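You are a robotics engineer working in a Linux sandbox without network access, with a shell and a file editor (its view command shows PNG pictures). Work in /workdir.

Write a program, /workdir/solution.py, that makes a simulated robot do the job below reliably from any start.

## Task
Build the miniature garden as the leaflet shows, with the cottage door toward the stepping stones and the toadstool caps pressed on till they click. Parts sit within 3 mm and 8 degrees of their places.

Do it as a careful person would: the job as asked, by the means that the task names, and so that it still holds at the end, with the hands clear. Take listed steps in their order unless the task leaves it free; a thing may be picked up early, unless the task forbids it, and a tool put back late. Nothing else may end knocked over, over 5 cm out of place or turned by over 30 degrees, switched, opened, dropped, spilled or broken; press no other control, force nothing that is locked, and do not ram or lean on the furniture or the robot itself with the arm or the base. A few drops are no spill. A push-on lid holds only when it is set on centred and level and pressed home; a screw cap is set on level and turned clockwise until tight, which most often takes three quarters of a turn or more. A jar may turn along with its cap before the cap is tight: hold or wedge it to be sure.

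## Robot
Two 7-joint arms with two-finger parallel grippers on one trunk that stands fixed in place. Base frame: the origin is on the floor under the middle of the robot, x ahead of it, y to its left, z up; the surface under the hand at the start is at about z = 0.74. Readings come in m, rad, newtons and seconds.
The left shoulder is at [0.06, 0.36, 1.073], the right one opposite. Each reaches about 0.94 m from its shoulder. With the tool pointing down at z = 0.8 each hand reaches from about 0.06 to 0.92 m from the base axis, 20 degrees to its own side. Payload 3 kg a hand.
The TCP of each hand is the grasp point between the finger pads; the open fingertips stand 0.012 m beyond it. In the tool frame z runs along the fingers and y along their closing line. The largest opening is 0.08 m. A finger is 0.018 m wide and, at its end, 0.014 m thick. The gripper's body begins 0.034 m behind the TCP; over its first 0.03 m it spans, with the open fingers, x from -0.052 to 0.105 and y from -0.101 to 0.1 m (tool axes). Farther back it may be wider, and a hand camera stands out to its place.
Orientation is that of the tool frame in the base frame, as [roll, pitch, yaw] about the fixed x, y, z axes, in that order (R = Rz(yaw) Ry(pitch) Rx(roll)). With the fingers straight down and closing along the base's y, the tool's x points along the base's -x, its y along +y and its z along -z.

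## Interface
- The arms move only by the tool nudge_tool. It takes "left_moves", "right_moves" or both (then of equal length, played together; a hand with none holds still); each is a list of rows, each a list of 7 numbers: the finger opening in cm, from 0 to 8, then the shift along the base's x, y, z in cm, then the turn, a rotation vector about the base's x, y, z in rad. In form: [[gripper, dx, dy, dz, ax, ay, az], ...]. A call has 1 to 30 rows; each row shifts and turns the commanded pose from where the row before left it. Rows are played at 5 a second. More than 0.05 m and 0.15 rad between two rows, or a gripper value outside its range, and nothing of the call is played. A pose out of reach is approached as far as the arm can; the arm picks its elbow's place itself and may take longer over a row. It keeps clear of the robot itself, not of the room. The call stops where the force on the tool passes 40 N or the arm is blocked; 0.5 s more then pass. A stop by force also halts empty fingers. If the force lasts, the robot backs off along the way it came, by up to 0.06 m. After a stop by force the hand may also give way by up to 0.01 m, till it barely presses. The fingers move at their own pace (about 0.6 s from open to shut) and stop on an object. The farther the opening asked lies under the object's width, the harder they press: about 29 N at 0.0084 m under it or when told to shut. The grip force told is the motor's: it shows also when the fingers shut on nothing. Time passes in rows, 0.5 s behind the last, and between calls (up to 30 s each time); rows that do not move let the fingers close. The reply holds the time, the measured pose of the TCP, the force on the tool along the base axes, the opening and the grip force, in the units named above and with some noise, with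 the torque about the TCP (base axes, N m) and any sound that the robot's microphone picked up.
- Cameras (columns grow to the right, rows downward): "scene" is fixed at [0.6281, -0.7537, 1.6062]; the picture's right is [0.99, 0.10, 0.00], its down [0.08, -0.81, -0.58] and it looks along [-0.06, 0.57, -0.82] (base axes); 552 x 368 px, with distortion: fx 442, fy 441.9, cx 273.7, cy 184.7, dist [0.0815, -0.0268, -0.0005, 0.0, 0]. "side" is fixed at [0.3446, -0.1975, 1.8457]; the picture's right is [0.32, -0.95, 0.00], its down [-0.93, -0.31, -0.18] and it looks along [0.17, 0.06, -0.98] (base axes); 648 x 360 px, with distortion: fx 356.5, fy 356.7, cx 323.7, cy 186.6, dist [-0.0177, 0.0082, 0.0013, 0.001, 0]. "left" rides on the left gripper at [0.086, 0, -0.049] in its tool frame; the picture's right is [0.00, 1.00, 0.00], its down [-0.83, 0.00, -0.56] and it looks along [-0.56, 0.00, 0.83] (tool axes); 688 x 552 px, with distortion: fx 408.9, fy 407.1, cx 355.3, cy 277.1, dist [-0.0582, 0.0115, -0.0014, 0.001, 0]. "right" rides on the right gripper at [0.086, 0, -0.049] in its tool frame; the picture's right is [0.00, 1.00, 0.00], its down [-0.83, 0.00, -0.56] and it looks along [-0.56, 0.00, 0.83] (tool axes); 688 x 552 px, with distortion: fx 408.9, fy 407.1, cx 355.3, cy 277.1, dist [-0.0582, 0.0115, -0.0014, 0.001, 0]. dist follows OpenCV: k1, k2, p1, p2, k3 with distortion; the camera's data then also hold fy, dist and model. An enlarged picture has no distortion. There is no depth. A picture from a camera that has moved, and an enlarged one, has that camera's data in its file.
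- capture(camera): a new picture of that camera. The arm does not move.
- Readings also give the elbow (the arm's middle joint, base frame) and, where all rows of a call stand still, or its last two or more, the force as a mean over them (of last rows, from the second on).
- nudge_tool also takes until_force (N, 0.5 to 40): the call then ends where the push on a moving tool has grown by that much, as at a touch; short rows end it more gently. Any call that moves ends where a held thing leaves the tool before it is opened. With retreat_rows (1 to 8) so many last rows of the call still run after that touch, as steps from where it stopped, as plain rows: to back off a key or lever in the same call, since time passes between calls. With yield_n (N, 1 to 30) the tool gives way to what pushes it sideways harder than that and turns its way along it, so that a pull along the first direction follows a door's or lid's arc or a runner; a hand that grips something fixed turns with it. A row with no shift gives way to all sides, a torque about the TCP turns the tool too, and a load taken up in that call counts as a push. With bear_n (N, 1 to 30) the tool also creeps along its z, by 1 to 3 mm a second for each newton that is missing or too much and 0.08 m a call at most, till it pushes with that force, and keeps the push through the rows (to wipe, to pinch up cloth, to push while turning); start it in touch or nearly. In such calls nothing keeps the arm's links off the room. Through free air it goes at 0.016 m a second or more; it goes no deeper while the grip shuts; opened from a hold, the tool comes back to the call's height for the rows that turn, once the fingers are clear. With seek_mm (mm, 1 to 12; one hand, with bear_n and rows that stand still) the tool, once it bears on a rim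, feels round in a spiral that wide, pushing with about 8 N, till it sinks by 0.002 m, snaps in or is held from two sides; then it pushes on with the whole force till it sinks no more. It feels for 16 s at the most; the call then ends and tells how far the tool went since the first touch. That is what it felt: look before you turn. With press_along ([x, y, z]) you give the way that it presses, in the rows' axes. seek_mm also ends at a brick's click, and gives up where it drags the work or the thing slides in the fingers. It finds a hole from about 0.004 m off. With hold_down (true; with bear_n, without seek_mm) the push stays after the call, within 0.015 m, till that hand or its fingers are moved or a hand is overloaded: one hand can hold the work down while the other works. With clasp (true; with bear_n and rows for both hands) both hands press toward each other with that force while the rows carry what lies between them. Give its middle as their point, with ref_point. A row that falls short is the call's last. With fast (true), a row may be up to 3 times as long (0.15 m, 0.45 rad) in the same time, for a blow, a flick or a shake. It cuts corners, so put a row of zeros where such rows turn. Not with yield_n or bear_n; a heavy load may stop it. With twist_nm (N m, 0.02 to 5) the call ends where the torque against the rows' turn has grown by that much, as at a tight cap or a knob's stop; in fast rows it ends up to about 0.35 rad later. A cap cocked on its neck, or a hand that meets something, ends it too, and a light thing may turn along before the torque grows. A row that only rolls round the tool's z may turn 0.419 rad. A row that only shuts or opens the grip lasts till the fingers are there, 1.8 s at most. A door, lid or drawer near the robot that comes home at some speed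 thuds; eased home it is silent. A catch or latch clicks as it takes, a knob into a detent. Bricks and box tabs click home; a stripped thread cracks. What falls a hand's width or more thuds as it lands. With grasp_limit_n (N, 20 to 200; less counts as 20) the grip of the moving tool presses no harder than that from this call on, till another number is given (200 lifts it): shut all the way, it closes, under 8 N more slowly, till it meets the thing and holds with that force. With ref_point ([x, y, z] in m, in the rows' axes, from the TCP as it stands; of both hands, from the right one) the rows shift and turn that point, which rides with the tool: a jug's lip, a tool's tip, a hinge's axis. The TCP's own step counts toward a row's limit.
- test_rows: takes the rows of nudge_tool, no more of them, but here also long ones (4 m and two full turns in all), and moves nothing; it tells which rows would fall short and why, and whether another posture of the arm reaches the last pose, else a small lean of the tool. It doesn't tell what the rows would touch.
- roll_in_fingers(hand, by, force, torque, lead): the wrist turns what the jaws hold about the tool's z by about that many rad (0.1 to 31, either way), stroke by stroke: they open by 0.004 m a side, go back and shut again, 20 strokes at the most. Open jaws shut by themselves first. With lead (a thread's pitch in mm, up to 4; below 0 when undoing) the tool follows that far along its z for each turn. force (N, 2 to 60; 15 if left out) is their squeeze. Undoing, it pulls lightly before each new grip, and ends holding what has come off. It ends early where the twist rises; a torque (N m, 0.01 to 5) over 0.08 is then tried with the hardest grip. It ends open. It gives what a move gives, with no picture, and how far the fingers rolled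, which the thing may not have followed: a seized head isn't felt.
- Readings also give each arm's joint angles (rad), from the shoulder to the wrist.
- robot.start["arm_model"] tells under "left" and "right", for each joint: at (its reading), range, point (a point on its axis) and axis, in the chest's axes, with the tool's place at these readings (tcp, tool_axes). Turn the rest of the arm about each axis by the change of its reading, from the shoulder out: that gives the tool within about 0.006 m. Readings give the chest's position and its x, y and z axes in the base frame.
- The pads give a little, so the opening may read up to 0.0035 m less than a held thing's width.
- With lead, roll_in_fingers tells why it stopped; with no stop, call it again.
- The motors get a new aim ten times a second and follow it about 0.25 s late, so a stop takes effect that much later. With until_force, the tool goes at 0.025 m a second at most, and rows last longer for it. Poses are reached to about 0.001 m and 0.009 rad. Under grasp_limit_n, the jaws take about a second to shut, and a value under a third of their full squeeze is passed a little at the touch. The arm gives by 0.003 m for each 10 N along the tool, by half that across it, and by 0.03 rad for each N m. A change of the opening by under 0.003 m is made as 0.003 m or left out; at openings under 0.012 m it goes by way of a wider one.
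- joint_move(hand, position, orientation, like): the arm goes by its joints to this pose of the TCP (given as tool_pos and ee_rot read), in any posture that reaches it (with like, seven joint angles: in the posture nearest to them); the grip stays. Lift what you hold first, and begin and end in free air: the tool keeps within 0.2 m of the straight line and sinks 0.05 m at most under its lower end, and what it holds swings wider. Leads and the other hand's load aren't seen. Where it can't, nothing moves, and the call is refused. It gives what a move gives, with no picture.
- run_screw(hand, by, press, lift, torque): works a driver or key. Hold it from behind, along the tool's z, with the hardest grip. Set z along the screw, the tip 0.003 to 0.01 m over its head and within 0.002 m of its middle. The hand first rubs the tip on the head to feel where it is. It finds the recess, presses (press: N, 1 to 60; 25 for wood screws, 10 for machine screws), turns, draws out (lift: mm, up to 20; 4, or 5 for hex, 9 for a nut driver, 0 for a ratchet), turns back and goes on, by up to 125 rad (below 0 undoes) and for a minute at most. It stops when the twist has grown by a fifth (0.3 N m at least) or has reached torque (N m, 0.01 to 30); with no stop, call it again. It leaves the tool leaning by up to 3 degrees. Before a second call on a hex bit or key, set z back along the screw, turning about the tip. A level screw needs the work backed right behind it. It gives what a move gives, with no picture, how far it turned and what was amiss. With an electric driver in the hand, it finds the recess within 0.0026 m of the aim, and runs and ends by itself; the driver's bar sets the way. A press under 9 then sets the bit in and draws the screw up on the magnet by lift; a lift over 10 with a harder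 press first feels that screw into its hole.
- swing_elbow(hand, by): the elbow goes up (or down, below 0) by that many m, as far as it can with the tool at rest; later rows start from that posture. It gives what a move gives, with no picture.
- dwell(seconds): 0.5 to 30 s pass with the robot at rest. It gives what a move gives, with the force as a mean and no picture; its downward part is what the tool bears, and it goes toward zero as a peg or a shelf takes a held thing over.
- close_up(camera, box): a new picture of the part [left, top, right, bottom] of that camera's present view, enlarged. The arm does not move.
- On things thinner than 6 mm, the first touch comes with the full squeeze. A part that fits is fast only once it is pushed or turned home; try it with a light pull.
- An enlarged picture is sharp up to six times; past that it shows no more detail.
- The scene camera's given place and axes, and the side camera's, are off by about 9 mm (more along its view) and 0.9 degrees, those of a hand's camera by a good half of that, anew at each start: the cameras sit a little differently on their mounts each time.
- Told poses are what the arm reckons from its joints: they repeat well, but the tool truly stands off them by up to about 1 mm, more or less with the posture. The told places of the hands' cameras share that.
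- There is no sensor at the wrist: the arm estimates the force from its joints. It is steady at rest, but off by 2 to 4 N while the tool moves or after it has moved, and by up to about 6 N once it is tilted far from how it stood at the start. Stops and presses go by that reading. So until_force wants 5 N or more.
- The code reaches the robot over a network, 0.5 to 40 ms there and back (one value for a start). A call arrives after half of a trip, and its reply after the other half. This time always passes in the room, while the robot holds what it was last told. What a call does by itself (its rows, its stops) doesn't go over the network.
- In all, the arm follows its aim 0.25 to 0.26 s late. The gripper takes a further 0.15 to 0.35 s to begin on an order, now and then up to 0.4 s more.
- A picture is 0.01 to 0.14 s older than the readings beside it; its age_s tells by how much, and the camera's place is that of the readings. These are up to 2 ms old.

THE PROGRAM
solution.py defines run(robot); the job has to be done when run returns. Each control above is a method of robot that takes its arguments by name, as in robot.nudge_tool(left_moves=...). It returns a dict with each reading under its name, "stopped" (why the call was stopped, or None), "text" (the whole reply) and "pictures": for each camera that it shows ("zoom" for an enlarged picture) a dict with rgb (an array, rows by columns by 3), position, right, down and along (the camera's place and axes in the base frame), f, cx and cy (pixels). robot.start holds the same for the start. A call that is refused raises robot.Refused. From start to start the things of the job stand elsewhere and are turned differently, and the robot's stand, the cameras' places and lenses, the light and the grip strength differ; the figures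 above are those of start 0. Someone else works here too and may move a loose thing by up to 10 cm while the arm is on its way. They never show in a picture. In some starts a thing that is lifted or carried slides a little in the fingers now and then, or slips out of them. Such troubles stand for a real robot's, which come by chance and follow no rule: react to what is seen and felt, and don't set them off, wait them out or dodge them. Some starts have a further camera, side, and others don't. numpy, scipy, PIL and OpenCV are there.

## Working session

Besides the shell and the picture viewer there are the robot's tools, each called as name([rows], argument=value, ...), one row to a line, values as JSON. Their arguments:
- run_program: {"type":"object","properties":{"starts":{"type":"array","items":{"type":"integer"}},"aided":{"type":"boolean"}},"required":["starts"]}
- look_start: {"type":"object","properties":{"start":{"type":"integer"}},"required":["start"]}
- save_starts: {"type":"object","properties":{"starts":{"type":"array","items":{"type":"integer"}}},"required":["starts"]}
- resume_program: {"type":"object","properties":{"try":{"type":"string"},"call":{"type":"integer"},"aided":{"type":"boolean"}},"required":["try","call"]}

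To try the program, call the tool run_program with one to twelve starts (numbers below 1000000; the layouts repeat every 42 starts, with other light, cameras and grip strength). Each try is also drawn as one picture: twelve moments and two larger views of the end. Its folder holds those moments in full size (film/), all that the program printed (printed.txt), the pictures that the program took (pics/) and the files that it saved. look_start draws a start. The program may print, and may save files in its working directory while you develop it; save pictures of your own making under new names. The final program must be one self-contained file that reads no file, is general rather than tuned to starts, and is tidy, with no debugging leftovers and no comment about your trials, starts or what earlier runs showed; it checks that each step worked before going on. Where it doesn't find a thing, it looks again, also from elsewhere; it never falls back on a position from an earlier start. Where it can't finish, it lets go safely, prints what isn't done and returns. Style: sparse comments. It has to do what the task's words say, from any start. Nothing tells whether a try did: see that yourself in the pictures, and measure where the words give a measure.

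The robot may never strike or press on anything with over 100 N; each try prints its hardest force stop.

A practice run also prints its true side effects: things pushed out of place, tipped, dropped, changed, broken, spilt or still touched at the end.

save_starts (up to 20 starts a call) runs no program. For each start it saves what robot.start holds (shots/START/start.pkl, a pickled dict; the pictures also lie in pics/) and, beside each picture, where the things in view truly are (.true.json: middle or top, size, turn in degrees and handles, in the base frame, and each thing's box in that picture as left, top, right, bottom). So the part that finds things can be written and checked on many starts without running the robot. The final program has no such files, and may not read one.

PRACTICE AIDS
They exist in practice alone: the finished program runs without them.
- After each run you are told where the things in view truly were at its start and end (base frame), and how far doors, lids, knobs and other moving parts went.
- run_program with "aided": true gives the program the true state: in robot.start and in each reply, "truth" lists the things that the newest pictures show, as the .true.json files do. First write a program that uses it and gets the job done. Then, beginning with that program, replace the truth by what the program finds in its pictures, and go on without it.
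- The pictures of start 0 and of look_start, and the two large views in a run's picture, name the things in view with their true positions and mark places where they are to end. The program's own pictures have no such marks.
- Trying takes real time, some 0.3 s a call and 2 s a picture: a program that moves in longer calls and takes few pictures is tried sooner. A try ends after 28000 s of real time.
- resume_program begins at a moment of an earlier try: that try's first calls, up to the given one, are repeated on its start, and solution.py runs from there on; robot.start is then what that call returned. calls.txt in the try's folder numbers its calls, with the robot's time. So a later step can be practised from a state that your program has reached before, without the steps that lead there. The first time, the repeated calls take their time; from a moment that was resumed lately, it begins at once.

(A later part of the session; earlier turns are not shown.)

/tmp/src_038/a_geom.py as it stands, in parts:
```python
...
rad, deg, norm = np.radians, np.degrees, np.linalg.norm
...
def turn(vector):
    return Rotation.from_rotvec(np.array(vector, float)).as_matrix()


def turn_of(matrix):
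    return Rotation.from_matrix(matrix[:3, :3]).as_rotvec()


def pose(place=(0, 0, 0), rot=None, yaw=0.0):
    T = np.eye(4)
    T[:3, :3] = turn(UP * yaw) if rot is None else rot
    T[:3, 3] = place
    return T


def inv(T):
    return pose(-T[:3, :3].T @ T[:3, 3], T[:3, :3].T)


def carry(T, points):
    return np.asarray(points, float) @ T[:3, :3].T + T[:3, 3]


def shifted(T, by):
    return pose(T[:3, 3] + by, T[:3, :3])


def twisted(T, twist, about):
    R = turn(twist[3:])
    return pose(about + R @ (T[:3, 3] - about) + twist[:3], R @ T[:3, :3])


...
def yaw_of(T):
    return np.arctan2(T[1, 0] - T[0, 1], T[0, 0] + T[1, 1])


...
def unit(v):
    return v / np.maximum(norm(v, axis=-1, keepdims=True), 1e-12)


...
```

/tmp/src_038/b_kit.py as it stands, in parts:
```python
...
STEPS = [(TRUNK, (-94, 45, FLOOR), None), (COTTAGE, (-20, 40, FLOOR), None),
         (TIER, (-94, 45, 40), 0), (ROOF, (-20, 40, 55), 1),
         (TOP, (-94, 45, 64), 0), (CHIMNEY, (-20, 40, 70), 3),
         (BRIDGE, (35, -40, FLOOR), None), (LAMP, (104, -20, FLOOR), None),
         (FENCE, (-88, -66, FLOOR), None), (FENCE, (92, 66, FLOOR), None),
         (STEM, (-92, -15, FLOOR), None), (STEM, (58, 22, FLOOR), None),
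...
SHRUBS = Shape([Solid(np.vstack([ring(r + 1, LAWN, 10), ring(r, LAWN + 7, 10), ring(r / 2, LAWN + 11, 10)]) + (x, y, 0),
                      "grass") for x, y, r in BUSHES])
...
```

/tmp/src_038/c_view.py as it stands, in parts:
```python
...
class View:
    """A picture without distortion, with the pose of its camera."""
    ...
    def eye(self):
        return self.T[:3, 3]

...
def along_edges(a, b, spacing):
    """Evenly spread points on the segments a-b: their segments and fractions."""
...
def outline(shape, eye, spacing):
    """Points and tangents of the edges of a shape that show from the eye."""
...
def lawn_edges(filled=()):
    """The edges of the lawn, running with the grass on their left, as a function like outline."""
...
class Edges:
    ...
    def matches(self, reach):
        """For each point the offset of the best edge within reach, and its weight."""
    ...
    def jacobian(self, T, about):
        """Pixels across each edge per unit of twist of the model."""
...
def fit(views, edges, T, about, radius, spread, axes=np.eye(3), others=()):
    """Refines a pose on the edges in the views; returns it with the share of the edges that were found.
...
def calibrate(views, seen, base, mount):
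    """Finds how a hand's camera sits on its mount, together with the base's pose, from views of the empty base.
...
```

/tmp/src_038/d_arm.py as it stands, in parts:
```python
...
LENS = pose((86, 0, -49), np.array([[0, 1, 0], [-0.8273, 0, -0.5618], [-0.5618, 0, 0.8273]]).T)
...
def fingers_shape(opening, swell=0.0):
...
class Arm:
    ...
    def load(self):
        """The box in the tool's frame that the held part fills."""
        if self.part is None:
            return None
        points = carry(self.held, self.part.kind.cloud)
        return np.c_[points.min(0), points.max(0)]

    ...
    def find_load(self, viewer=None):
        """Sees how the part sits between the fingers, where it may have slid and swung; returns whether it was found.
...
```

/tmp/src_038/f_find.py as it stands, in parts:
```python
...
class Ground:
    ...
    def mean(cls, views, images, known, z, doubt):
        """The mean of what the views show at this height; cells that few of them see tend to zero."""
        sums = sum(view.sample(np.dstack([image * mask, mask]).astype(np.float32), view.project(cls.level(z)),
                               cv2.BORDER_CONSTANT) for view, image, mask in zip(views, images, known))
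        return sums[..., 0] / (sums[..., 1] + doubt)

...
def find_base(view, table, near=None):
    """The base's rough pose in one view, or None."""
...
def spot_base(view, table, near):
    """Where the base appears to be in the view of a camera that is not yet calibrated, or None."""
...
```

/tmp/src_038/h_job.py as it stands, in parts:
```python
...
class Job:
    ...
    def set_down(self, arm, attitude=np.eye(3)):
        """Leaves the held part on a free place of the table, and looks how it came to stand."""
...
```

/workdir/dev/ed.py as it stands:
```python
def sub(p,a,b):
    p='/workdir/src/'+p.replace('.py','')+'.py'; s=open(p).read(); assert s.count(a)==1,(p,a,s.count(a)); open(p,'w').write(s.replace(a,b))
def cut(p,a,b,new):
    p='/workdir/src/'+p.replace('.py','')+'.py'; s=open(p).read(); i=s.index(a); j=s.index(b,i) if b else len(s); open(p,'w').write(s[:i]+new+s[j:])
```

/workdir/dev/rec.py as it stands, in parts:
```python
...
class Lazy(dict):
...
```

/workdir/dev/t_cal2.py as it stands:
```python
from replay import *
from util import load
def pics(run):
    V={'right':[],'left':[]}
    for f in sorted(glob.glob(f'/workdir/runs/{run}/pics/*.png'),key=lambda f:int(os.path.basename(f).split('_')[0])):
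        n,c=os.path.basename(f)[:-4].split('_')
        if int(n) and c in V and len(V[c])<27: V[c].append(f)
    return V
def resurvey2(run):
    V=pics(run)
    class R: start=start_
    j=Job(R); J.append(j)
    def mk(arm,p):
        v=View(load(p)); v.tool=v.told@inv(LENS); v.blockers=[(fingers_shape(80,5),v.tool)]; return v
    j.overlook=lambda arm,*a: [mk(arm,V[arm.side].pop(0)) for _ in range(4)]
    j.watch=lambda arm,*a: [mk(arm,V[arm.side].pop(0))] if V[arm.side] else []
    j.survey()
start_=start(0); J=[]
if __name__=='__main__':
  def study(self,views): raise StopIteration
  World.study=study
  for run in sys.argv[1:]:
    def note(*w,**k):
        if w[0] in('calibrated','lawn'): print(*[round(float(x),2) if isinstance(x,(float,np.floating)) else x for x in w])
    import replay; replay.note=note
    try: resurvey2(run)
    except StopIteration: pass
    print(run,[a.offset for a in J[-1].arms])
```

```bash
cd /workdir; sed -n 200,330p src/d_arm.py; sed -n 275,343p src/h_job.py; cat dev/t_fing.py; cat dev/rec.py; ls -la /tmp/fing*.pkl; ls runs | tail -40 | tr '\n' ' '
```

```text
            reply = self.call("nudge_tool", **{self.side + "_moves": np.array(rows).tolist()}, **options)
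            self.read(reply)
            self.aim = way[-1]
            if reply["stopped"] or norm(self.aim[:3, 3] - self.tool[:3, 3]) > 14 + norm(self.force) / 2:
                note("stopped", reply["stopped"], self.force, self.opening)
                self.aim = self.tool
                return reply["stopped"] or "fell short"
        return None

    def settle(self):
        """Takes part of what is left between aim and tool in free air as drift of the aim."""
        gap = np.r_[self.tool[:3, 3] - self.aim[:3, 3], turn_of(self.tool @ inv(self.aim))]
        self.aim = twisted(self.aim, gap * (0.3 if norm(gap[:3]) < 2 else 1), self.aim[:3, 3])

    def raise_elbow(self):
        """Brings the arm back toward the posture for which its way is planned."""
        q, _ = self.chain.solve(self.tool[None])
        if norm(self.chain.forward(q)[2][0, 3] - self.elbow) > 70:
            note("swing", self.joints, q[0])
            self.read(self.call("swing_elbow", hand=self.side, by=0.2))
            self.aim = self.tool
            self.play([self.aim] * 2)

    def line(self, *goals, step=12, grip=None, **options):
        poses, last = [], self.aim
        for goal in goals:
            poses += [last] * bool(poses) + self.chain.between(last, goal, step, 0.06)
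            last = goal
        return self.play(poses + [last] * (not options), grip, **options)

    def glide(self, *goals, **options):
        stopped = self.line(*goals, **options)
        if stopped:
            raise Mishap(f"the {self.side} arm was stopped: {stopped}", self.tool[:3, 3])
        self.settle()

    def enter(self, goal, grip=None):
        """Goes on into a narrow place."""
        self.glide(goal, step=12 if grip else 5, grip=grip, **({} if grip else {"until_force": 10}))
        self.trail.append(goal)

    def bear(self, goal, force, step=2):
        """Goes toward the goal till the hand pushes with the force."""
        stopped = self.line(goal, step=step, until_force=force)
        if self.part is not None and (self.opening < 1.5 or "left the tool" in str(stopped)):
            raise Mishap(f"the {self.part.kind.name} left the hand")

    def press(self, tool, force):
        """Pushes straight down at a tool pose, harder and harder, till something snaps or the force is reached."""
        for _ in range(7):
            if "snap" in self.heard or self.force[2] > force:
                break
            drift = (self.tool[:3, 3] - tool[:3, 3]) * (1, 1, 0)
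            self.bear(shifted(self.aim, -0.6 * drift - UP * np.clip((force - self.force[2]) / 3, 2, 5)), 20, 1.5)
            note("press", self.tool[:3, 3] - tool[:3, 3], self.force, self.heard)

    def set_grip(self, grip):
        return self.play([self.aim] * 5, grip)

    def load(self):
        """The box in the tool's frame that the held part fills."""
        if self.part is None:
            return None
        points = carry(self.held, self.part.kind.cloud)
        return np.c_[points.min(0), points.max(0)]

    def cloud(self):
        """Points spread over the hand, its load and the forearm."""
        boxes = self.chain.body if self.part is None else [*self.chain.body, self.load()]
        sphere = np.vstack([ring(55 * np.cos(a), 55 * np.sin(a), 16) for a in np.linspace(-1.4, 1.4, 8)])
        balls = self.chain.balls(self.joints[None])[0]
        return np.vstack([carry(self.tool, hand_cloud(self.opening, boxes)), *(balls[:, None] + sphere)])

    def parked(self):
        return norm(self.aim - self.rest) < 20

    def look(self, points=None):
        """A picture from the hand's camera, enlarged round the points if there are any."""
        if points is None:
            picture = self.call("capture", camera=self.side)["pictures"][self.side]
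        else:
            whole = View(self.robot.start["pictures"][self.side])
            whole.T = self.tool @ self.lens @ self.mount
            pixels = np.clip(whole.project(points), 0, whole.size)
            half = whole.size / 2 * np.clip((np.ptp(pixels, axis=0) / whole.size).max() * 1.1, 0.17, 1)
            middle = np.clip((pixels.min(0) + pixels.max(0)) / 2, half, whole.size - half)
            frame = np.r_[middle - half, middle + half].astype(int).tolist()
            picture = self.call("close_up", camera=self.side, box=frame)["pictures"]["zoom"]
        view = View(picture, self.mount, self.offset)
        self.reconcile(view.told)
        view.tint = self.tint
        view.blockers = [(fingers_shape(max(self.opening, 0), 1.0 if self.mount[:3, 3].any() else 5.0), self.tool)]
        if self.part is not None:
            view.blockers.append((self.part.kind.shape, self.tool @ self.held))
        return view

    def find_load(self, viewer=None):
        """Sees how the part sits between the fingers, where it may have slid and swung; returns whether it was found.

        viewer: the arm whose camera is to look, if not this one.
        """
        kind, now, viewer = self.part.kind, self.tool @ self.held, viewer or self
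        around = carry(now, corners([kind.bounds(4)]))
        view, unmoved = viewer.look(around), [(0, 0, aside) for aside in (0, -1.2, 1.2)]
        share, held = self.fit_load(view, unmoved, 1)
        if share < 0.86:
            view = viewer.look(np.vstack([carry(now, corners([kind.bounds(12)])), around - UP * 28]))
            guesses = itertools.product((0, 8, 16, 24), (0, -0.25, 0.25, -0.5, 0.5, -0.8, 0.8), [0])
            near, far = self.fit_load(view, unmoved, 1), self.fit_load(view, guesses, 2)
            share, held = far if far[0] > max(near[0] + 0.03, 0.72) else near
        note("held", held[:3, 3] - self.held[:3, 3], deg(turn_of(held @ inv(self.held))), "tilt", deg(tilt_of(self.tool @ held)), share, viewer.side, views=[view], part=(kind, self.tool @ held))
        if share > 0.65:
            self.held = held
        return share > 0.65

    def fit_load(self, view, guesses, slack):
        """The best fit, as share and pose in the tool's frame, from guesses of the part's slide, swing and shift aside."""
        kind, tool, pads, results = self.part.kind, self.tool, carry(self.tool, (0, 0, PAD_AHEAD)), []
        spread = np.array([1.5 * slack, 0.5, slack, 0.01, 0.04 * slack, 0.015])
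        view.blockers = [(fingers_shape(self.opening, 1.0), tool)]
        for slide, swing, aside in guesses:
            T = twisted(shifted(tool @ self.held, -UP * slide), np.kron((aside, swing), tool[:3, 1]), pads)
            T, share = fit([view], kind.edges, T, pads, kind.shape.radius, spread, tool[:3, :3])
            results.append((share, inv(tool) @ T))
            if share > 0.92:
                break
        return max(results, key=lambda result: result[0])
        if not parts:
            raise Impasse(f"no {kind.name} was found")
        parts = [p for p in parts if norm(p.middle() - world.seat(step)[:3, 3]) < 2 * kind.span + 30] or parts
        if not parts[0].sure and tilt_of(parts[0].T) < LEANING:
            self.find_door(parts[0])
        plan = self.choose([p for p in parts if p.sure],
                           lambda arm, room, grasp, _: self.seating(arm, room, step, grasp.tool, grasp.release)[0])
        if plan is None:
            if not self.drawn and not self.attainable(step):
                self.draw_garden()
            for part in parts:
                if part is not measured:
                    self.look_closely(part)
            plan = self.choose(parts, lambda arm, room, grasp, budget: self.righting(arm, room, kind, grasp, budget))
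        plan = plan or next(filter(None, map(self.choose_pinch, parts)), None)
        if plan is None:
            raise Mishap(f"the {kind.name} cannot be grasped")
        return self.lift(self.take_hold(*plan))

    def draw_garden(self):
        """Slides the garden a little toward the robot, holding it by the footbridge in its slot."""
        world = self.world
        plan = self.choose([part for part in world.topmost() if part.kind is BRIDGE], lambda *_: 0)
        if plan is not None:
            arm = self.take_hold(*plan)
            self.drawn, before = True, arm.tool
            arm.line(shifted(arm.aim, (-47, 0, 0)), step=3, until_force=20)
            note("drawn", arm.tool[:3, 3] - before[:3, 3], arm.force)
            world.parts.append(arm.part)
            world.move_base(shifted(world.base, (arm.tool - before)[:3, 3] * (1, 1, 0)))
            self.let_go(arm)
            raise Mishap("the garden had to be drawn nearer", world.base[:3, 3])

    def confirm(self, part, views):
        world = self.world
        if world.refit(part, views, part.kind.play(part.T, 2.5)) < (0.6 if world.was_refuted(part) < 2 else 0.45):
            world.parts.remove(part)
            world.refuted.append(part)
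            raise Mishap(f"the {part.kind.name} is not where it was", part.middle())

    def look_closely(self, part):
        arm = min(self.arms, key=lambda arm: norm(part.middle() - arm.chain.shoulder))
        self.confirm(part, [arm.look(part.around(15)) for _ in self.circle(arm, part.middle(), ((170, 0, 0), (170, 60, 0)))])

    def take_hold(self, arm, part, grasp):
        world, kind, tool = self.world, part.kind, part.T @ grasp.tool
        up = part.T[:3, 2] if tilt_of(part.T) < LEANING else UP
        way = grasp.way or [up * 28, standoff(tool, RISE)[:3, 3] - tool[:3, 3]]
        self.travel(arm, shifted(tool, way[-1]), grasp.opening if grasp.way else max(grasp.opening, 40))
        if grasp.way:
            arm.enter(shifted(tool, way[1]))
        planned = part.T
        self.confirm(part, [arm.look(part.around(10))])
        tool = shifted(tool, carry(part.T @ inv(planned), tool[:3, 3]) - tool[:3, 3]) if grasp.way else part.T @ grasp.tool
        room = world.room([part], leeway=1)
        tool = shifted(tool, UP * max(0, 1.5 - room.gap([tool], grasp.opening)[0]))
        if np.isinf(tightness(*room.judge(arm.chain, [tool, shifted(tool, way[0])], grasp.opening))).any():
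            self.measured = part
            raise Mishap(f"the {kind.name} needs another grasp")
        arm.enter(shifted(tool, way[0]), grasp.opening)
        arm.glide(tool, step=4, until_force=8)
        arm.set_grip(0)
        note("grip", arm.opening, grasp.width, arm.force, arm.tool[:3, 3] - tool[:3, 3])
        world.parts.remove(part)
        if arm.opening < 1.5 if grasp.way else abs(arm.opening + 1 - grasp.width) > 2.5:
            arm.set_grip(grasp.opening)
            raise Mishap(f"the {kind.name} was not gripped well", part.middle())
        arm.part, arm.grasp, arm.held, arm.attitude = part, grasp, inv(arm.tool) @ part.T, part.T[:3, :3]
        arm.held[1, 3] -= carry(arm.held, kind.weight if grasp.way else grasp.tool[:3, 3])[1]
from replay import *
D=[]
for f in sorted(glob.glob('/workdir/runs/0[23]*/log.pkl')):
    run=f.split('/')[-2]
    try: st,L=load_run(run); M=mounts(run)
    except Exception as e: print(run,'skip',repr(e)[:50]); continue
    share={l.split()[2]:float(l.split()[-1]) for l in open(f'/workdir/runs/{run}/notes.txt') if ' calibrated ' in l}
    class R: start=st
    for side in M:
        arm=Arm(R,side); P=[]; Q=[]
        for n,k,r in L:
            if n=='nudge_tool' and side+'_moves' in k: arm.read(r)
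            if n=='capture' and k['camera']==side:
                p=r['pictures'][side]; axes=np.array([p['right'],p['down'],p['along']],float).T
                arm.reconcile(pose(np.array(p['position'])*1000,Rotation.from_matrix(axes).as_matrix())); P.append(dict(p)); Q.append((arm.joints,arm.opening,arm.lens))
                if len(P)==9: break
        D.append(dict(run=run,side=side,pics=P,Q=Q,lens=arm.lens,bias=arm.bias,mount=M[side][0],offset=M[side][1],share=share[side],model=st['arm_model'][side]))
pickle.dump(D,open('/tmp/fing.pkl','wb'))
print(len(D))
sh=np.array([np.r_[(inv(LENS)@d['lens'])[:3,3],turn_of(inv(LENS)@d['lens'])*1000,d['bias'],d['Q'][0][1]] for d in D])
print(np.percentile(sh,[0,5,50,95,100],axis=0))
ims=[]
for d in D[:60:15]:
    v=View(Lazy(d['pics'][2])); i=v.rgb[::-1,::-1]
    ims+=[cv2.resize(np.hstack([i[:160,70:230],i[:160,460:620]]),None,None,3,3,cv2.INTER_CUBIC)]
montage(ims,2,'/tmp/m_f.png')
import pickle,glob,os,numpy as np,cv2
from PIL import Image
from util import montage,truth,start
class Lazy(dict):
    def __getitem__(s,k):
        if k=='rgb': return np.array(Image.open(dict.__getitem__(s,'path')).convert('RGB'))
        return dict.__getitem__(s,k)
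def load_run(d):
    d=d if d.startswith('/') else '/workdir/runs/'+d
    st,L=pickle.load(open(d+'/log.pkl','rb'))
    files=[f for f in sorted(glob.glob(d+'/pics/*.png'),key=lambda f:int(os.path.basename(f).split('_')[0])) if not os.path.basename(f).startswith('000')]
    k=0
    for n,a,r in L:
        for c in list(r['pictures']):
            assert files[k].endswith(c+'.png'),(files[k],c)
            r['pictures'][c]=Lazy(r['pictures'][c],path=files[k]); k+=1
    return st,L
def pic(L,n): return list(L[n-1][2]['pictures'].values())[0]
im=lambda p:np.array(Image.open(p if p.startswith('/') else '/workdir/runs/'+p).convert('RGB'))
def src(g,names='a b c d e f g'):
    for n in names.split():
        for f in sorted(glob.glob(f'/workdir/src/{n}_*.py')): exec(compile(open(f).read(),f,'exec'),g)
    g.setdefault('note',lambda *a,**k:None); np.set_printoptions(precision=2,suppress=True,linewidth=200)
-rw-r--r-- 1 agent agent    910508 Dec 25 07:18 /tmp/fing.pkl
-rw-r--r-- 1 agent agent 129935105 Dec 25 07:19 /tmp/fing2.pkl
036_start148 036_start175 036_start211 037_start129 038_start104 038_start105 038_start108 038_start109 038_start111 038_start112 038_start113 038_start114 038_start115 038_start116 038_start129 038_start171 039_start117 039_start118 039_start119 039_start120 039_start121 039_start122 039_start123 039_start124 039_start128 039_start130 039_start134 039_start135 040_start137 040_start139 040_start140 040_start141 040_start142 040_start168 040_start173 040_start174 040_start178 040_start180 040_start217 040_start253 
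```

```bash
cd /workdir; cat dev/util.py | head -60; ls shots | tr '\n' ' '; ls runs/040_start168 | head; ls runs/040_start168/pics | wc -l; nproc; cat src/a_geom.py | sed -n 1,75p
```

```text
import json,glob,pickle,numpy as np,cv2
from PIL import Image
def truth(s):
    th={}
    for f in glob.glob(f'/workdir/shots/{s}/pics/*.true.json'):
        for t in json.load(open(f))['things']:
            th[(t['name'],tuple(t['centre']))]=t
    return list(th.values())
def start(s): return pickle.load(open(f'/workdir/shots/{s}/start.pkl','rb'))
def load(path):
    p=json.load(open(path.replace('.png','.json'))); p['rgb']=np.array(Image.open(path).convert('RGB')); return p
def project(p,X):
    X=np.asarray(X,float); d=X-np.array(p['position'])
    z=d@np.array(p['along']); x=d@np.array(p['right'])/z; y=d@np.array(p['down'])/z
    if 'dist' in p:
        k1,k2,p1,p2,k3=p['dist']; r2=x*x+y*y; g=1+k1*r2+k2*r2*r2+k3*r2**3
        x,y=x*g+2*p1*x*y+p2*(r2+2*x*x), y*g+p1*(r2+2*y*y)+2*p2*x*y
    return np.stack([p['f']*x+p['cx'],p.get('fy',p['f'])*y+p['cy']],-1)
def ortho(p,c,yaw,z,w,h,res):
    u=(np.arange(int(w/res))+.5)*res-w/2; v=h/2-(np.arange(int(h/res))+.5)*res
    U,V=np.meshgrid(u,v); cs,sn=np.cos(yaw),np.sin(yaw)
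    X=np.stack([c[0]+cs*U-sn*V,c[1]+sn*U+cs*V,np.full_like(U,z)],-1)
    q=project(p,X).astype(np.float32)
    return cv2.remap(p['rgb'],q[...,0],q[...,1],cv2.INTER_LINEAR)
def montage(ims,n,path):
    h=max(i.shape[0] for i in ims); w=max(i.shape[1] for i in ims)
    M=np.zeros((h*((len(ims)+n-1)//n),w*n,3),np.uint8)
    for k,i in enumerate(ims):
        if i.ndim==2: i=np.dstack([i]*3)
        M[k//n*h:k//n*h+i.shape[0],k%n*w:k%n*w+i.shape[1]]=i
    Image.fromarray(M).save(path)
0 1 10 11 12 13 14 15 16 17 18 19 2 3 34 4 41 5 6 7 8 9 calls.txt
film
film.png
pics
printed.txt
solution.py
302
2
"""Builds the miniature garden. All lengths are in mm; poses are 4 x 4 matrices in the robot's base frame."""
import collections
import contextlib
import itertools

import cv2
import numpy as np
from scipy.ndimage import binary_erosion, binary_opening, label, maximum_filter1d
from scipy.spatial import ConvexHull, cKDTree
from scipy.spatial.transform import Rotation

rad, deg, norm = np.radians, np.degrees, np.linalg.norm
UP = np.array([0.0, 0.0, 1.0])


# ---------------------------------------------------------------- geometry

def turn(vector):
    return Rotation.from_rotvec(np.array(vector, float)).as_matrix()


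def turn_of(matrix):
    return Rotation.from_matrix(matrix[:3, :3]).as_rotvec()


def pose(place=(0, 0, 0), rot=None, yaw=0.0):
    T = np.eye(4)
    T[:3, :3] = turn(UP * yaw) if rot is None else rot
    T[:3, 3] = place
    return T


def inv(T):
    return pose(-T[:3, :3].T @ T[:3, 3], T[:3, :3].T)


def carry(T, points):
    return np.asarray(points, float) @ T[:3, :3].T + T[:3, 3]


def shifted(T, by):
    return pose(T[:3, 3] + by, T[:3, :3])


def twisted(T, twist, about):
    R = turn(twist[3:])
    return pose(about + R @ (T[:3, 3] - about) + twist[:3], R @ T[:3, :3])


def distances(poses, T):
    """How far each pose is from T, a radian counting about as much as 100 mm."""
    return norm((np.array(poses) - T) * (70, 70, 70, 1), axis=(1, 2))


def yaw_of(T):
    return np.arctan2(T[1, 0] - T[0, 1], T[0, 0] + T[1, 1])


def tilt_of(T):
    return np.arccos(np.clip(T[2, 2], -1, 1))


def wrap(angle, period=2 * np.pi):
    return (angle + period / 2) % period - period / 2


def unit(v):
    return v / np.maximum(norm(v, axis=-1, keepdims=True), 1e-12)


class Solid:
    """A convex body of one material."""

    def __init__(self, points, material):
        self.points, self.material = np.array(points, float), material
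```

```bash
cd /workdir/dev; time python3 t_cal2.py 040_start168 040_start137; cat ends.py
```

```text
lawn [573. -83. 740.] -170.0 0.74
lawn [570. -89. 740.] -172.0 0.27
lawn [1020. -662.  740.] -174.0 0.2
lawn [573. -83. 740.] -172.0 0.62
lawn [573. -83. 740.] -172.0 0.8
lawn [570. -86. 740.] -172.0 0.76
lawn [576. -77. 740.] -172.0 0.59
lawn [573. -77. 740.] -172.0 0.51
lawn [564. -71. 740.] -172.0 0.63
lawn [564. -71. 740.] -172.0 0.62
calibrated right 9 [565.94 -77.17 740.59] -172.37 [ 2.32 -5.78 -1.2 ] [2.69 4.41 3.17] 0.94
lawn [567. -77. 740.] -175.0 0.58
lawn [567. -77. 740.] -175.0 0.56
lawn [849. 232. 740.] 175.0 0.24
lawn [633. 301. 740.] -55.0 0.2
lawn [573. 436. 740.] -172.37 0.19
lawn [843. 235. 740.] -176.37 0.22
lawn [567. -77. 740.] -172.37 0.58
lawn [567. -77. 740.] -172.37 0.62
lawn [567. -80. 740.] -172.37 0.74
lawn [564. -80. 740.] -174.37 0.6
lawn [564. -77. 740.] -172.37 0.57
lawn [561. -77. 740.] -172.37 0.54
lawn [564. -74. 740.] -172.37 0.72
calibrated left 7 [566.36 -77.46 738.08] -172.41 [ 5.71 -2.16  5.56] [  3.9  -11.05 -11.61] 0.71
040_start168 [array([ 0.  ,  0.  , -0.59]), array([-0.42,  0.28,  1.92])]
lawn [ 654. -110.  740.] -175.0 0.82
lawn [ 651. -116.  740.] -173.0 0.23
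lawn [ 657. -119.  740.] -175.0 0.33
lawn [ 654. -110.  740.] -175.0 0.82
lawn [ 654. -110.  740.] -173.0 0.82
lawn [ 654. -110.  740.] -175.0 0.78
lawn [ 651. -110.  740.] -175.0 0.7
lawn [ 654. -107.  740.] -175.0 0.48
lawn [ 651. -110.  740.] -175.0 0.59
lawn [ 654. -110.  740.] -175.0 0.62
calibrated right 9 [ 653.21 -108.5   740.21] -174.06 [-1.06  3.05 -4.24] [ 8.1   4.61 -0.45] 0.99
lawn [ 648. -101.  740.] -175.0 0.4
lawn [ 651. -101.  740.] -175.0 0.76
lawn [579. 253. 740.] -179.0 0.22
lawn [717. 364. 740.] -179.0 0.22
lawn [ 651. -101.  740.] -173.0 0.77
lawn [648. -98. 740.] -173.0 0.42
lawn [ 648. -101.  740.] -173.0 0.76
lawn [651. -98. 740.] -173.0 0.68
lawn [ 654. -101.  740.] -173.0 0.53
lawn [ 660. -110.  740.] -173.0 0.54
lawn [ 660. -110.  740.] -173.0 0.72
calibrated left 7 [ 652.61 -108.07  740.78] -174.11 [-9.1   4.22 -1.59] [-0.88  5.53 10.05] 0.93
040_start137 [array([ 0.  ,  0.  , -0.21]), array([ 0.6 , -0.42, -0.78])]
import numpy as np, sys
# order: base cottage bridge fence fence trunk stem stem lamp roof chimney tier top cap cap ; x y z yaw
S=[('cottage',[(-20,40)],776,360),('bridge',[(35,-40)],768,180),('fence',[(-88,-66),(92,66)],768,180),('fence',[(-88,-66),(92,66)],768,180),
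('trunk',[(-94,45)],784,0),('stem',[(-92,-15),(58,22)],767,0),('stem',[(-92,-15),(58,22)],767,0),('lamp',[(104,-20)],783,90),('roof',[(-20,40)],810,180),
('chimney',[(-20,40)],829,90),('tier',[(-94,45)],792,0),('top',[(-94,45)],825,0),('cap',[(-92,-15),(58,22)],788,0),('cap',[(-92,-15),(58,22)],788,0)]
for line in sys.stdin:
    if not line.strip(): continue
    n,rest=line.split(':'); P=np.array([[float(v) for v in p.split()] for p in rest.split(';')]); b=P[0]; a=np.radians(b[3])
    R=np.array([[np.cos(a),-np.sin(a)],[np.sin(a),np.cos(a)]]); out=[]; used=set()
    for (name,seats,z,per),p in zip(S,P[1:],strict=True):
        q=(p[:2]-b[:2])@R; d=np.linalg.norm(q-np.array(seats),axis=1); used.add((name,d.argmin()))
        out.append((d.min(),abs(p[2]-z),abs((p[3]-b[3]+per/2)%per-per/2) if per else 0,name))
    w=max(out); print(n,'seats',len(used),'xy %.1f (%s)'%(w[0],w[3]),'z',max(o[1] for o in out),'yaw',max(o[2] for o in out))
real	0m54.913s
user	1m18.851s
sys	0m0.698s
```

```bash
cd /workdir/dev; cat > t_fing4.py <<'EOF'
from t_cal2 import *
import copy
V=pickle.load(open('/tmp/fing2.pkl','rb'))
PADS=np.array([9,0,5.])
def mk(colour,Y=49.5,Z=9.75):
    a=np.array([(9,Y,-4.5),(9,Y-1,Z),(9,-Y+9,Z),(9,-Y,Z-1.5)]); b=np.array([(9,Y,Z-1.5),(9,Y-9,Z),(9,-Y+1,Z),(9,-Y,-4.5)])
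    k,part=along_edges(a,b,0.5)
    return lambda eye:(a[k]+(b-a)[k]*part[:,None],unit(b-a)[k],colour)
v=View(Lazy(pickle.load(open('/tmp/fing.pkl','rb'))[0]['pics'][0])); rng=np.random.default_rng(0)
for name,colour in (('none',None),('+',np.ones(3)*.6),('-',-np.ones(3)*.6)):
  for err in (0,2):
    R=[]; t0=time.time()
    for rgb,f,c,lens,mount,share,run,side in V:
        e=rng.normal(0,err,3) if err else np.zeros(3)
        v.rgb,v.f,v.centre,v.T,v.blockers=rgb,f,c,shifted(lens@mount,e),[]
        T,s=fit([v],mk(colour),np.eye(4),PADS,50,(2.5,2.5,2.5,.005,.005,.005))
        R.append(np.r_[carry(T,PADS)-PADS-e,s])
    R=np.array(R); print(name,err,'mean',R.mean(0),'std',R.std(0),'max',abs(R[:,:3]).max(0),'share pct',np.percentile(R[:,3],[0,5,50]),'bad',((norm(R[:,:3],axis=1)>1.3)&(R[:,3]>.7)).sum(),round(time.time()-t0))
EOF
python3 t_fing4.py
```

```text
none 0 mean [-0.26  0.09  0.06  0.94] std [0.24 0.28 0.36 0.  ] max [0.88 0.92 0.86] share pct [0.94 0.94 0.94] bad 0 6
none 2 mean [ 0.21  0.15 -0.29  0.94] std [1.25 0.84 0.95 0.  ] max [4.05 2.99 3.25] share pct [0.93 0.94 0.94] bad 15 6
+ 0 mean [-0.26  0.09  0.06  0.94] std [0.24 0.28 0.36 0.  ] max [0.88 0.92 0.87] share pct [0.94 0.94 0.94] bad 0 6
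+ 2 mean [-0.33  0.13  0.11  0.94] std [0.73 0.53 0.61 0.02] max [7.63 4.99 5.32] share pct [0.77 0.94 0.94] bad 1 6
- 0 mean [ 6.74  0.08 -4.12  0.74] std [0.45 0.44 2.06 0.09] max [8.14 2.06 6.65] share pct [0.53 0.57 0.76] bad 86 7
- 2 mean [ 5.86 -0.31 -2.88  0.7 ] std [2.4  1.66 3.11 0.11] max [8.11 7.63 9.81] share pct [0.43 0.51 0.74] bad 69 5
```

```bash
cd /workdir/dev; cat > /tmp/e1.py <<'EOF'
from ed import sub
sub('c_view','''def calibrate(views, seen, base, mount):
    """Finds how a hand's camera sits on its mount, together with the base's pose, from views of the empty base.

    seen: where the base appears to be in each view.
    """
    edges, moved = lawn_edges(), np.zeros(10)
    stiffness = 1 / np.array([50, 50, 10, 1, 5, 5, 12, 0.012, 0.012, 0.012]) ** 2
''','''def calibrate(views, seen, base, mount, anchor=None):
    """Finds how a hand's camera sits on its mount, together with the base's pose, from views of the empty base.

    seen: where the base appears to be in each view; anchor: a point in the camera's frame that the mount has right.
    """
    edges, moved = lawn_edges(), np.zeros(10)
    pivot, play = (np.zeros(3), (5, 5, 12)) if anchor is None else (anchor, (0.01, 0.01, 0.01))
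    stiffness = 1 / np.array([50, 50, 10, 1, *play, 0.012, 0.012, 0.012]) ** 2
''')
sub('c_view','''    found = [Edges(view, T, edges, 2.4, [(SHRUBS, T)]) for view, T in zip(views, seen)]
    for reach, soft in ((2, 10), (2, 3), (2, 1.5), (2, 1), (1.2, 0.6), (0.8, 0.4), (0.8, 0.4)):
        if soft <= 1:
''','''    found = [Edges(view, T, edges, 2.4, [(SHRUBS, T)]) for view, T in zip(views, seen)]
    for reach, soft in ((2, 10), (2, 3), (2, 1.5), (2, 1), (1.2, 0.6), (0.8, 0.4), (0.8, 0.4)):
        for view in views:
            view.T = view.told @ mount
        if soft <= 1:
''')
sub('c_view','camera = -f.jacobian(base, view.eye) @','camera = -f.jacobian(base, carry(view.T, pivot)) @')
sub('c_view','''        mount = mount @ pose(step[4:7], turn(step[7:]))
        for view in views:
            view.T = view.told @ mount
''','''        mount = mount @ twisted(np.eye(4), step[4:], pivot)
''')
sub('c_view','''class Edges:
''','''def pad_edges(eye):
    """The outer corners of the finger pads at the full opening, in the tool's frame, like outline."""
    a = np.array([(9, 49.5, -4.5), (9, 48.5, 9.75), (9, -40.5, 9.75), (9, -49.5, 8.25)])
    b = np.array([(9, 49.5, 8.25), (9, 40.5, 9.75), (9, -48.5, 9.75), (9, -49.5, -4.5)])
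    k, part = along_edges(a, b, 0.5)
    return a[k] + (b - a)[k] * part[:, None], unit(b - a)[k], np.full(3, 0.6)


class Edges:
''')
EOF
PYTHONPATH=. python3 /tmp/e1.py
cat > t_cal5.py <<'EOF'
from t_cal2 import *
import copy,replay
PADS=np.array([9,0,5.])
def stages(views,rough,lens,table=740):
    out={}
    seen={view:T for view in views for T in [spot_base(view,table,rough)] if T is not None}
    base,mount,s1=calibrate(list(seen),list(seen.values()),rough,np.eye(4))
    def second(base,mount,anchor):
        for view in views: view.T=view.told@mount
        fits={view:fit([view],lawn_edges(),base,base[:3,3],130,(1.5,1.5,1.5,.002,.002,.006)) for view in views}
        seen={view:T for view,(T,share) in fits.items() if share>.5}
        return (*calibrate(list(seen),list(seen.values()),base,mount,anchor),len(seen))
    out['free']=second(base,mount,None)
    v=copy.copy(views[0]); v.rgb,v.T,v.blockers=np.median([u.rgb for u in views],0),lens@mount,[]
    T,s=fit([v],pad_edges,np.eye(4),PADS,50,(2.5,2.5,2.5,.005,.005,.005)); p=carry(inv(v.T)@T,PADS)
    off=lambda m:carry(lens@m,p)-PADS
    m2=shifted(mount,carry(inv(lens),PADS)-carry(mount,p))
    out['anch']=second(base,m2,p)
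    out['anch2']=second(*out['anch'][:2],p)
    out['free2']=second(*out['anch2'][:2],None)
    for k,(b,m,sh,n) in out.items(): print('  ',k.ljust(6),n,b[:3,3],round(deg(yaw_of(b)),2),m[:3,3],turn_of(m)*1000,round(sh,2),'pads',off(m),round(s,2))
    return out
if __name__=='__main__':
  for run in sys.argv[1:]:
    P=pics(run); print(run); rough=None
    for side in P:
        views=[View(load(p)) for p in P[side][:9]]
        for v in views: v.blockers=[(fingers_shape(80,5),v.told@inv(LENS))]
        rough=next((T for T in (find_base(view,740) for view in views[3::-1]) if T is not None),rough)
        stages(views,rough,LENS)
EOF
time python3 t_cal5.py 040_start168 040_start137
```

```text
040_start168
   free   9 [565.94 -77.17 740.59] -172.37 [ 2.32 -5.78 -1.2 ] [2.69 4.41 3.17] 0.94 pads [-0.61 -0.39 -0.15] 0.94
   anch   9 [565.99 -77.34 740.35] -172.34 [ 2.81 -6.59 -1.3 ] [0.14 2.79 2.29] 0.89 pads [-0.01 -0.01 -0.  ] 0.94
   anch2  9 [565.99 -77.34 740.35] -172.34 [ 2.8  -6.58 -1.3 ] [0.17 2.82 2.29] 0.89 pads [-0.01 -0.02 -0.  ] 0.94
   free2  9 [565.94 -77.17 740.59] -172.37 [ 2.31 -5.79 -1.19] [2.67 4.41 3.17] 0.93 pads [-0.6  -0.39 -0.15] 0.94
   free   7 [566.37 -77.45 738.06] -172.41 [ 5.71 -2.17  5.58] [  3.89 -11.04 -11.66] 0.71 pads [-0.98  2.58  3.18] 0.94
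   anch   7 [566.18 -76.15 739.87] -171.99 [ 1.73 -0.91  2.24] [  7.2    4.97 -12.75] 0.74 pads [-0. -0.  0.] 0.94
   anch2  7 [566.18 -76.15 739.87] -171.99 [ 1.73 -0.9   2.25] [  7.22   4.97 -12.74] 0.74 pads [-0.01 -0.    0.  ] 0.94
   free2  7 [566.34 -77.43 738.1 ] -172.41 [ 5.68 -2.07  5.56] [  4.34 -10.86 -12.09] 0.71 pads [-1.04  2.58  3.14] 0.94
040_start137
   free   9 [ 653.21 -108.5   740.21] -174.06 [-1.06  3.05 -4.24] [ 8.1   4.61 -0.45] 0.99 pads [-0.25 -0.16 -0.12] 0.94
   anch   9 [ 653.19 -108.58  740.06] -174.05 [-0.85  2.69 -4.25] [ 7.16  3.87 -0.8 ] 0.98 pads [-0.01 -0.01 -0.  ] 0.94
   anch2  9 [ 653.19 -108.57  740.06] -174.05 [-0.86  2.7  -4.25] [ 7.18  3.89 -0.79] 0.98 pads [-0.01 -0.01 -0.  ] 0.94
   free2  9 [ 653.21 -108.5   740.21] -174.06 [-1.07  3.05 -4.24] [ 8.11  4.61 -0.46] 0.98 pads [-0.25 -0.16 -0.12] 0.94
   free   7 [ 652.61 -108.07  740.78] -174.11 [-9.1   4.22 -1.59] [-0.88  5.53 10.05] 0.93 pads [-0.11 -0.53 -0.78] 0.94
   anch   7 [ 652.85 -108.08  740.2 ] -174.1 [-8.45  3.57 -0.97] [-2.29  3.79  9.23] 0.9 pads [-0.   -0.01 -0.  ] 0.94
   anch2  7 [ 652.85 -108.08  740.2 ] -174.1 [-8.46  3.57 -0.97] [-2.3   3.8   9.27] 0.9 pads [-0.   -0.02 -0.  ] 0.94
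   free2  7 [ 652.61 -108.07  740.78] -174.11 [-9.1   4.22 -1.59] [-0.88  5.51 10.06] 0.93 pads [-0.11 -0.53 -0.78] 0.94
real	0m41.236s
user	1m5.541s
sys	0m0.299s
```

```bash
cd /workdir/dev; cat > t_cal6.py <<'EOF'
from t_cal5 import *
P=pics('040_start168')
for side in ('left',):
    views=[View(load(p)) for p in P[side][:9]]
    for v in views: v.blockers=[(fingers_shape(80,5),v.told@inv(LENS))]
    rough=pose((566,-77,740),yaw=rad(-172.37))
    out=stages(views,rough,LENS)
    for k in ('free','anch'):
        b,m,_,_=out[k]; print(k)
        for v,p in zip(views,P[side]):
            v.T=v.told@m; T,s=fit([v],lawn_edges(),b,b[:3,3],130,(1.5,1.5,1.5,.002,.002,.006))
            f=Edges(v,b,lawn_edges(),1.5,[(SHRUBS,b)]); miss,w=f.matches(1.2)
            print('  ',os.path.basename(p),load(p).get('age_s'),(v.told@inv(LENS))[:3,3].round(),(T-b)[:3,3],round(deg(yaw_of(T)-yaw_of(b)),2),round(s,2),len(miss),round(float(np.average(abs(miss)<.8,weights=w+.1)),2) if len(miss) else None)
EOF
python3 t_cal6.py; sed -n 1,45p ../runs/040_start168/calls.txt | cut -c1-110
```

```text
   free   7 [566.36 -77.45 738.1 ] -172.42 [ 5.69 -2.17  5.54] [  3.85 -11.01 -11.53] 0.71 pads [-0.96  2.55  3.14] 0.94
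   anch   7 [566.19 -76.15 739.86] -171.99 [ 1.73 -0.9   2.24] [  7.25   4.99 -12.74] 0.74 pads [-0. -0.  0.] 0.94
   anch2  7 [566.19 -76.15 739.86] -171.99 [ 1.73 -0.9   2.24] [  7.25   4.99 -12.76] 0.74 pads [-0.01 -0.    0.  ] 0.94
   free2  7 [566.34 -77.44 738.09] -172.41 [ 5.69 -2.07  5.57] [  4.35 -10.86 -12.11] 0.71 pads [-1.04  2.58  3.15] 0.94
free
   028_left.png 0.126 [ 580.  450. 1101.] [0. 0. 0.] 0.0 0.0 0 None
   030_left.png 0.12 [ 720.  430. 1080.] [0. 0. 0.] 0.0 0.0 0 None
   033_left.png 0.124 [ 680.  100. 1100.] [0.17 0.05 2.04] 0.11 0.91 606 0.76
   035_left.png 0.111 [ 580.  130. 1100.] [-0.1   1.21  0.75] 0.43 0.91 745 0.76
   038_left.png 0.126 [521. -76. 980.] [ 0.05  0.14 -0.17] -0.21 0.9 818 0.86
   040_left.png 0.102 [472. -60. 885.] [-0.5  -0.71 -0.46] -0.44 0.89 789 0.51
   043_left.png 0.1 [653. -95. 885.] [ 0.11  1.75 -0.54] 0.02 0.9 561 0.4
   045_left.png 0.1 [ 442. -123.  874.] [ 0.24 -0.09 -0.06] 0.08 0.94 564 0.79
   048_left.png 0.095 [636. -66. 891.] [-0.47  0.68 -1.43] -0.25 0.81 790 0.39
anch
   028_left.png 0.126 [ 580.  450. 1101.] [0. 0. 0.] 0.0 0.0 0 None
   030_left.png 0.12 [ 720.  430. 1080.] [0. 0. 0.] 0.0 0.0 0 None
   033_left.png 0.124 [ 680.  100. 1100.] [0.22 0.13 0.1 ] 0.06 0.91 604 0.99
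   035_left.png 0.111 [ 580.  130. 1100.] [ 0.05  2.53 -2.02] 0.06 0.9 714 0.58
   038_left.png 0.126 [521. -76. 980.] [-1.49 -0.25  0.77] -0.07 0.91 823 0.81
   040_left.png 0.102 [472. -60. 885.] [-2.45 -0.12  0.66] -0.15 0.88 792 0.68
   043_left.png 0.1 [653. -95. 885.] [-0.42  0.28  0.33] -0.1 0.87 560 0.59
   045_left.png 0.1 [ 442. -123.  874.] [-0.13 -1.01  2.03] -0.26 0.91 565 0.33
   048_left.png 0.095 [636. -66. 891.] [ 0.31  0.13 -0.77] -0.11 0.83 771 0.68
1 3.5 s nudge_tool
2 6.0 s nudge_tool
3 6.0 s capture
4 7.8 s nudge_tool
5 7.8 s capture
6 11.1 s nudge_tool
7 11.1 s capture
8 12.7 s nudge_tool
9 12.8 s capture
10 18.9 s nudge_tool
11 19.0 s capture
12 22.1 s nudge_tool
13 22.2 s capture
14 24.6 s nudge_tool
15 24.6 s capture
16 29.4 s nudge_tool
17 29.4 s capture
18 31.7 s nudge_tool
19 31.7 s capture
20 42.6 s nudge_tool
21 44.4 s nudge_tool
22 44.5 s capture
23 46.3 s nudge_tool
24 46.3 s capture
25 49.5 s nudge_tool
26 49.6 s capture
27 51.2 s nudge_tool
28 51.2 s capture
29 61.4 s nudge_tool
30 61.5 s capture
31 64.1 s nudge_tool
32 64.2 s capture
33 66.6 s nudge_tool
34 66.6 s capture
35 70.9 s nudge_tool
36 70.9 s capture
37 73.1 s nudge_tool
38 73.2 s capture
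39 106.9 s nudge_tool
40 107.0 s close_up
41 108.7 s nudge_tool
42 110.8 s nudge_tool
43 112.8 s nudge_tool
44 116.3 s nudge_tool
45 116.4 s close_up
```

```bash
cd /workdir/dev; cat > t_age.py <<'EOF'
from t_cal2 import *
D=pickle.load(open('/tmp/fing.pkl','rb'))
R=np.array([(np.mean([p['age_s'] for p in d['pics']]),d['share'],d['side']=='left') for d in D])
print(np.corrcoef(R.T))
for lo in (0,.03,.06,.09,.11):
    k=(R[:,0]>=lo)&(R[:,0]<lo+(.03 if lo<.09 else .02 if lo<.1 else .1)); print(lo,k.sum(),np.sort(R[k,1])[:6],R[k,1].mean())
for s in (0,1): print(s,np.sort(R[R[:,2]==s,1])[:10],R[R[:,2]==s,1].mean())
P=pics('040_start168'); print([load(p)['age_s'] for p in P['right'][:9]])
for d in sorted(D,key=lambda d:d['share'])[:8]: print(d['run'],d['side'],d['share'],np.mean([p['age_s'] for p in d['pics']]),d['bias'],d['offset'])
EOF
python3 t_age.py
```

```text
[[ 1.   -0.3  -0.01]
 [-0.3   1.   -0.17]
 [-0.01 -0.17  1.  ]]
0 18 [0.91 0.94 0.94 0.95 0.96 0.96] 0.9661111111111111
0.03 76 [0.83 0.92 0.92 0.93 0.93 0.93] 0.9602631578947367
0.06 3 [0.89 0.96 0.98] 0.9433333333333334
0.09 11 [0.92 0.92 0.93 0.94 0.95 0.95] 0.9490909090909091
0.11 6 [0.91 0.94 0.94 0.94 0.94 0.94] 0.9349999999999999
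0 [0.92 0.93 0.93 0.93 0.93 0.94 0.94 0.94 0.94 0.94] 0.962280701754386
1 [0.83 0.89 0.91 0.91 0.92 0.92 0.92 0.93 0.93 0.93] 0.9543859649122806
[0.113, 0.123, 0.124, 0.111, 0.111, 0.108, 0.116, 0.127, 0.112]
021_start87 left 0.83 0.035 [ 0.86 -0.55 -0.31] [-0.53 -0.13 -0.39]
032_start13 left 0.89 0.08922222222222222 [ 0.13  1.18 -0.04] [ 0.87 -1.05 -0.71]
020_start47 left 0.91 0.11688888888888889 [-0.95  0.09 -0.33] [ 0.34 -0.21 -0.52]
026_start64 left 0.91 0.028777777777777777 [-0.55 -0.95 -0.53] [ 0.8   1.42 -0.09]
020_start55 right 0.92 0.040222222222222215 [ 0.29  0.37 -1.02] [ 0.    0.   -0.36]
020_start56 left 0.92 0.03522222222222223 [ 0.3  -0.73  0.1 ] [-0.39  0.36 -1.05]
030_start35 left 0.92 0.09644444444444444 [-0.28 -0.88 -0.1 ] [-0.16  0.39 -0.26]
032_start35 left 0.92 0.09455555555555556 [-0.37 -0.79 -0.07] [ 0.12  0.09 -0.14]
```

```bash
cd /workdir/dev; cat > /tmp/e2.py <<'EOF'
from ed import sub
sub('a_geom','import contextlib\n','import contextlib\nimport copy\n')
sub('c_view','''    a = np.array([(9, 49.5, -4.5), (9, 48.5, 9.75), (9, -40.5, 9.75), (9, -49.5, 8.25)])
    b = np.array([(9, 49.5, 8.25), (9, 40.5, 9.75), (9, -48.5, 9.75), (9, -49.5, -4.5)])
''','''    a = np.c_[np.full(4, 8.8), [(49.5, -4.5), (48.5, 9.75), (-40.5, 9.75), (-49.5, 8.25)]]
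    b = np.c_[np.full(4, 8.8), [(49.5, 8.25), (40.5, 9.75), (-48.5, 9.75), (-49.5, -4.5)]]
''')
sub('c_view','''def calibrate(views, seen, base, mount, anchor=None):
''','''def anchored(views, lens, mount):
    """Checks a mount on the finger pads; if they show elsewhere, shifts it and gives their middle as its anchor."""
    view, middle = copy.copy(views[0]), np.array([9.0, 0.0, 5.0])
    view.rgb, view.T, view.blockers = np.median([each.rgb for each in views], 0), lens @ mount, []
    T, share = fit([view], pad_edges, np.eye(4), middle, 50, (2.5, 2.5, 2.5, 0.005, 0.005, 0.005))
    off = carry(T, middle) - middle
    note("pads", off, share)
    if share < 0.85 or norm(off) < 1.2:
        return mount, None
    return inv(lens) @ shifted(view.T, -off), carry(inv(view.T), middle + off)


def calibrate(views, seen, base, mount, anchor=None):
''')
sub('h_job','''        base, mount, share = calibrate(list(seen), list(seen.values()), base, mount)
''','''        base, mount, share = calibrate(list(seen), list(seen.values()), base, *anchored(views, arm.lens, mount))
''')
sub('h_job','''        if share < 0.6:
            return False
        offset''','''        if share < 0.5:
            return False
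        offset''')
sub('h_job','''        if not arm.find_load() or arm.part.kind is not STEPS[step][0]:
            return self.set_down(arm)
''','''        seen = arm.find_load()
        arm.misses += not seen
        if not seen or arm.part.kind is not STEPS[step][0]:
            return self.set_down(arm)
''')
EOF
PYTHONPATH=. python3 /tmp/e2.py; grep -n "misses" ../src/*.py
sed -i "s/if w\[0\] in('calibrated','lawn')/if w[0] in('calibrated','pads')/" t_cal2.py
time python3 t_cal2.py 040_start168 040_start137 040_start139 040_start140 040_start141 040_start142 040_start173 040_start174
```

```text
../src/d_arm.py:161:        self.grip, self.heard, self.misses, self.tint = 80.0, "", 0, np.zeros(3)
../src/h_job.py:240:                cost += 0.1 * abs(arm.chain.split(tools)[2] - arm.chain.split(tools)[0]) + 0.3 * arm.parked() + 2 * arm.misses
../src/h_job.py:365:        arm.misses += not seen
../src/h_job.py:471:            arm.misses += 1
pads [-0.44 -0.45 -0.14] 0.94
calibrated right 9 [565.94 -77.17 740.59] -172.37 [ 2.32 -5.78 -1.2 ] [2.69 4.41 3.17] 0.94
pads [-0.79  2.55  3.14] 0.94
calibrated left 7 [566.11 -76.19 739.9 ] -171.98 [ 1.73 -0.65  2.32] [  8.29   4.93 -12.88] 0.75
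040_start168 [array([ 0.  ,  0.  , -0.59]), array([-0.17, -0.98,  0.1 ])]
pads [-0.04 -0.17 -0.09] 0.94
calibrated right 9 [ 653.21 -108.5   740.21] -174.06 [-1.06  3.05 -4.24] [ 8.1   4.61 -0.45] 0.99
pads [ 0.09 -0.52 -0.78] 0.94
calibrated left 7 [ 652.61 -108.07  740.78] -174.11 [-9.1   4.22 -1.59] [-0.88  5.53 10.05] 0.93
040_start137 [array([ 0.  ,  0.  , -0.21]), array([ 0.6 , -0.42, -0.78])]
pads [-0.3   0.08  0.46] 0.94
calibrated right 8 [425.92 -51.36 740.01] 36.34 [-3.28 -6.46 -2.59] [13.4   6.26 -0.37] 0.98
pads [-0.37  0.53  0.1 ] 0.94
calibrated left 8 [426.28 -52.93 740.85] 36.33 [ 3.44 -4.23 -0.84] [ 6.75  0.52 -2.41] 0.98
040_start139 [array([ 0.  ,  0.  , -0.01]), array([-0.36,  1.57, -0.85])]
pads [-0.07 -0.19  0.29] 0.94
calibrated right 8 [605.64  20.15 740.23] -89.95 [-2.03 -0.12  2.24] [1.22 3.1  5.03] 0.96
pads [-0.08 -0.39  0.08] 0.94
calibrated left 9 [605.36  20.52 740.36] -89.92 [1.56 2.89 4.52] [-8.54  4.01 -3.92] 0.95
040_start140 [array([ 0.  ,  0.  , -0.23]), array([ 0.28, -0.37, -0.36])]
pads [-0.24 -0.06 -0.44] 0.94
calibrated right 8 [592.57  19.09 739.8 ] 99.59 [1.61 6.37 0.13] [-11.41  -0.26  -4.11] 0.96
pads [-0.16 -0.15  0.48] 0.94
calibrated left 9 [594.35  17.96 739.32] 99.52 [ -4.85  -3.41 -11.55] [ 6.33 -8.4  -7.22] 0.86
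040_start141 [array([0. , 0. , 0.2]), array([-1.79,  1.13,  0.68])]
pads [0.6  0.27 0.02] 0.94
calibrated right 7 [535.33  16.15 739.96] -169.49 [1.15 2.55 8.57] [-0.96 -1.85 -1.9 ] 0.98
pads [ 0.11  0.23 -0.31] 0.94
calibrated left 9 [536.33  16.34 740.52] -169.57 [ 7.92 -3.56 -7.19] [ 2.15 -0.62  6.17] 0.96
040_start142 [array([0.  , 0.  , 0.04]), array([-0.99, -0.18, -0.52])]
pads [-0.27  0.33 -0.3 ] 0.94
calibrated right 9 [655.45 -80.24 740.1 ] -90.03 [-0.45  2.51 -0.79] [-13.2    7.88   7.  ] 0.94
pads [-0.01 -0.25 -1.01] 0.94
calibrated left 7 [654.52 -79.81 741.7 ] -89.93 [0.72 1.14 9.02] [0.01 2.95 1.75] 0.89
040_start173 [array([ 0. ,  0. , -0.1]), array([ 0.93, -0.43, -1.7 ])]
pads [-0.21  0.05 -0.04] 0.94
calibrated right 9 [649.95 -93.77 740.25] -167.24 [ 4.88 -4.62  3.01] [-0.55  7.08 -0.98] 0.99
pads [-0.32  0.45  0.16] 0.94
calibrated left 7 [649.56 -93.48 740.56] -167.14 [-1.1  -0.45  1.33] [ 3.38  2.85 -7.87] 0.98
040_start174 [array([ 0.  ,  0.  , -0.25]), array([ 0.39, -0.3 , -0.56])]
real	3m20.913s
user	4m52.722s
sys	0m1.246s
```

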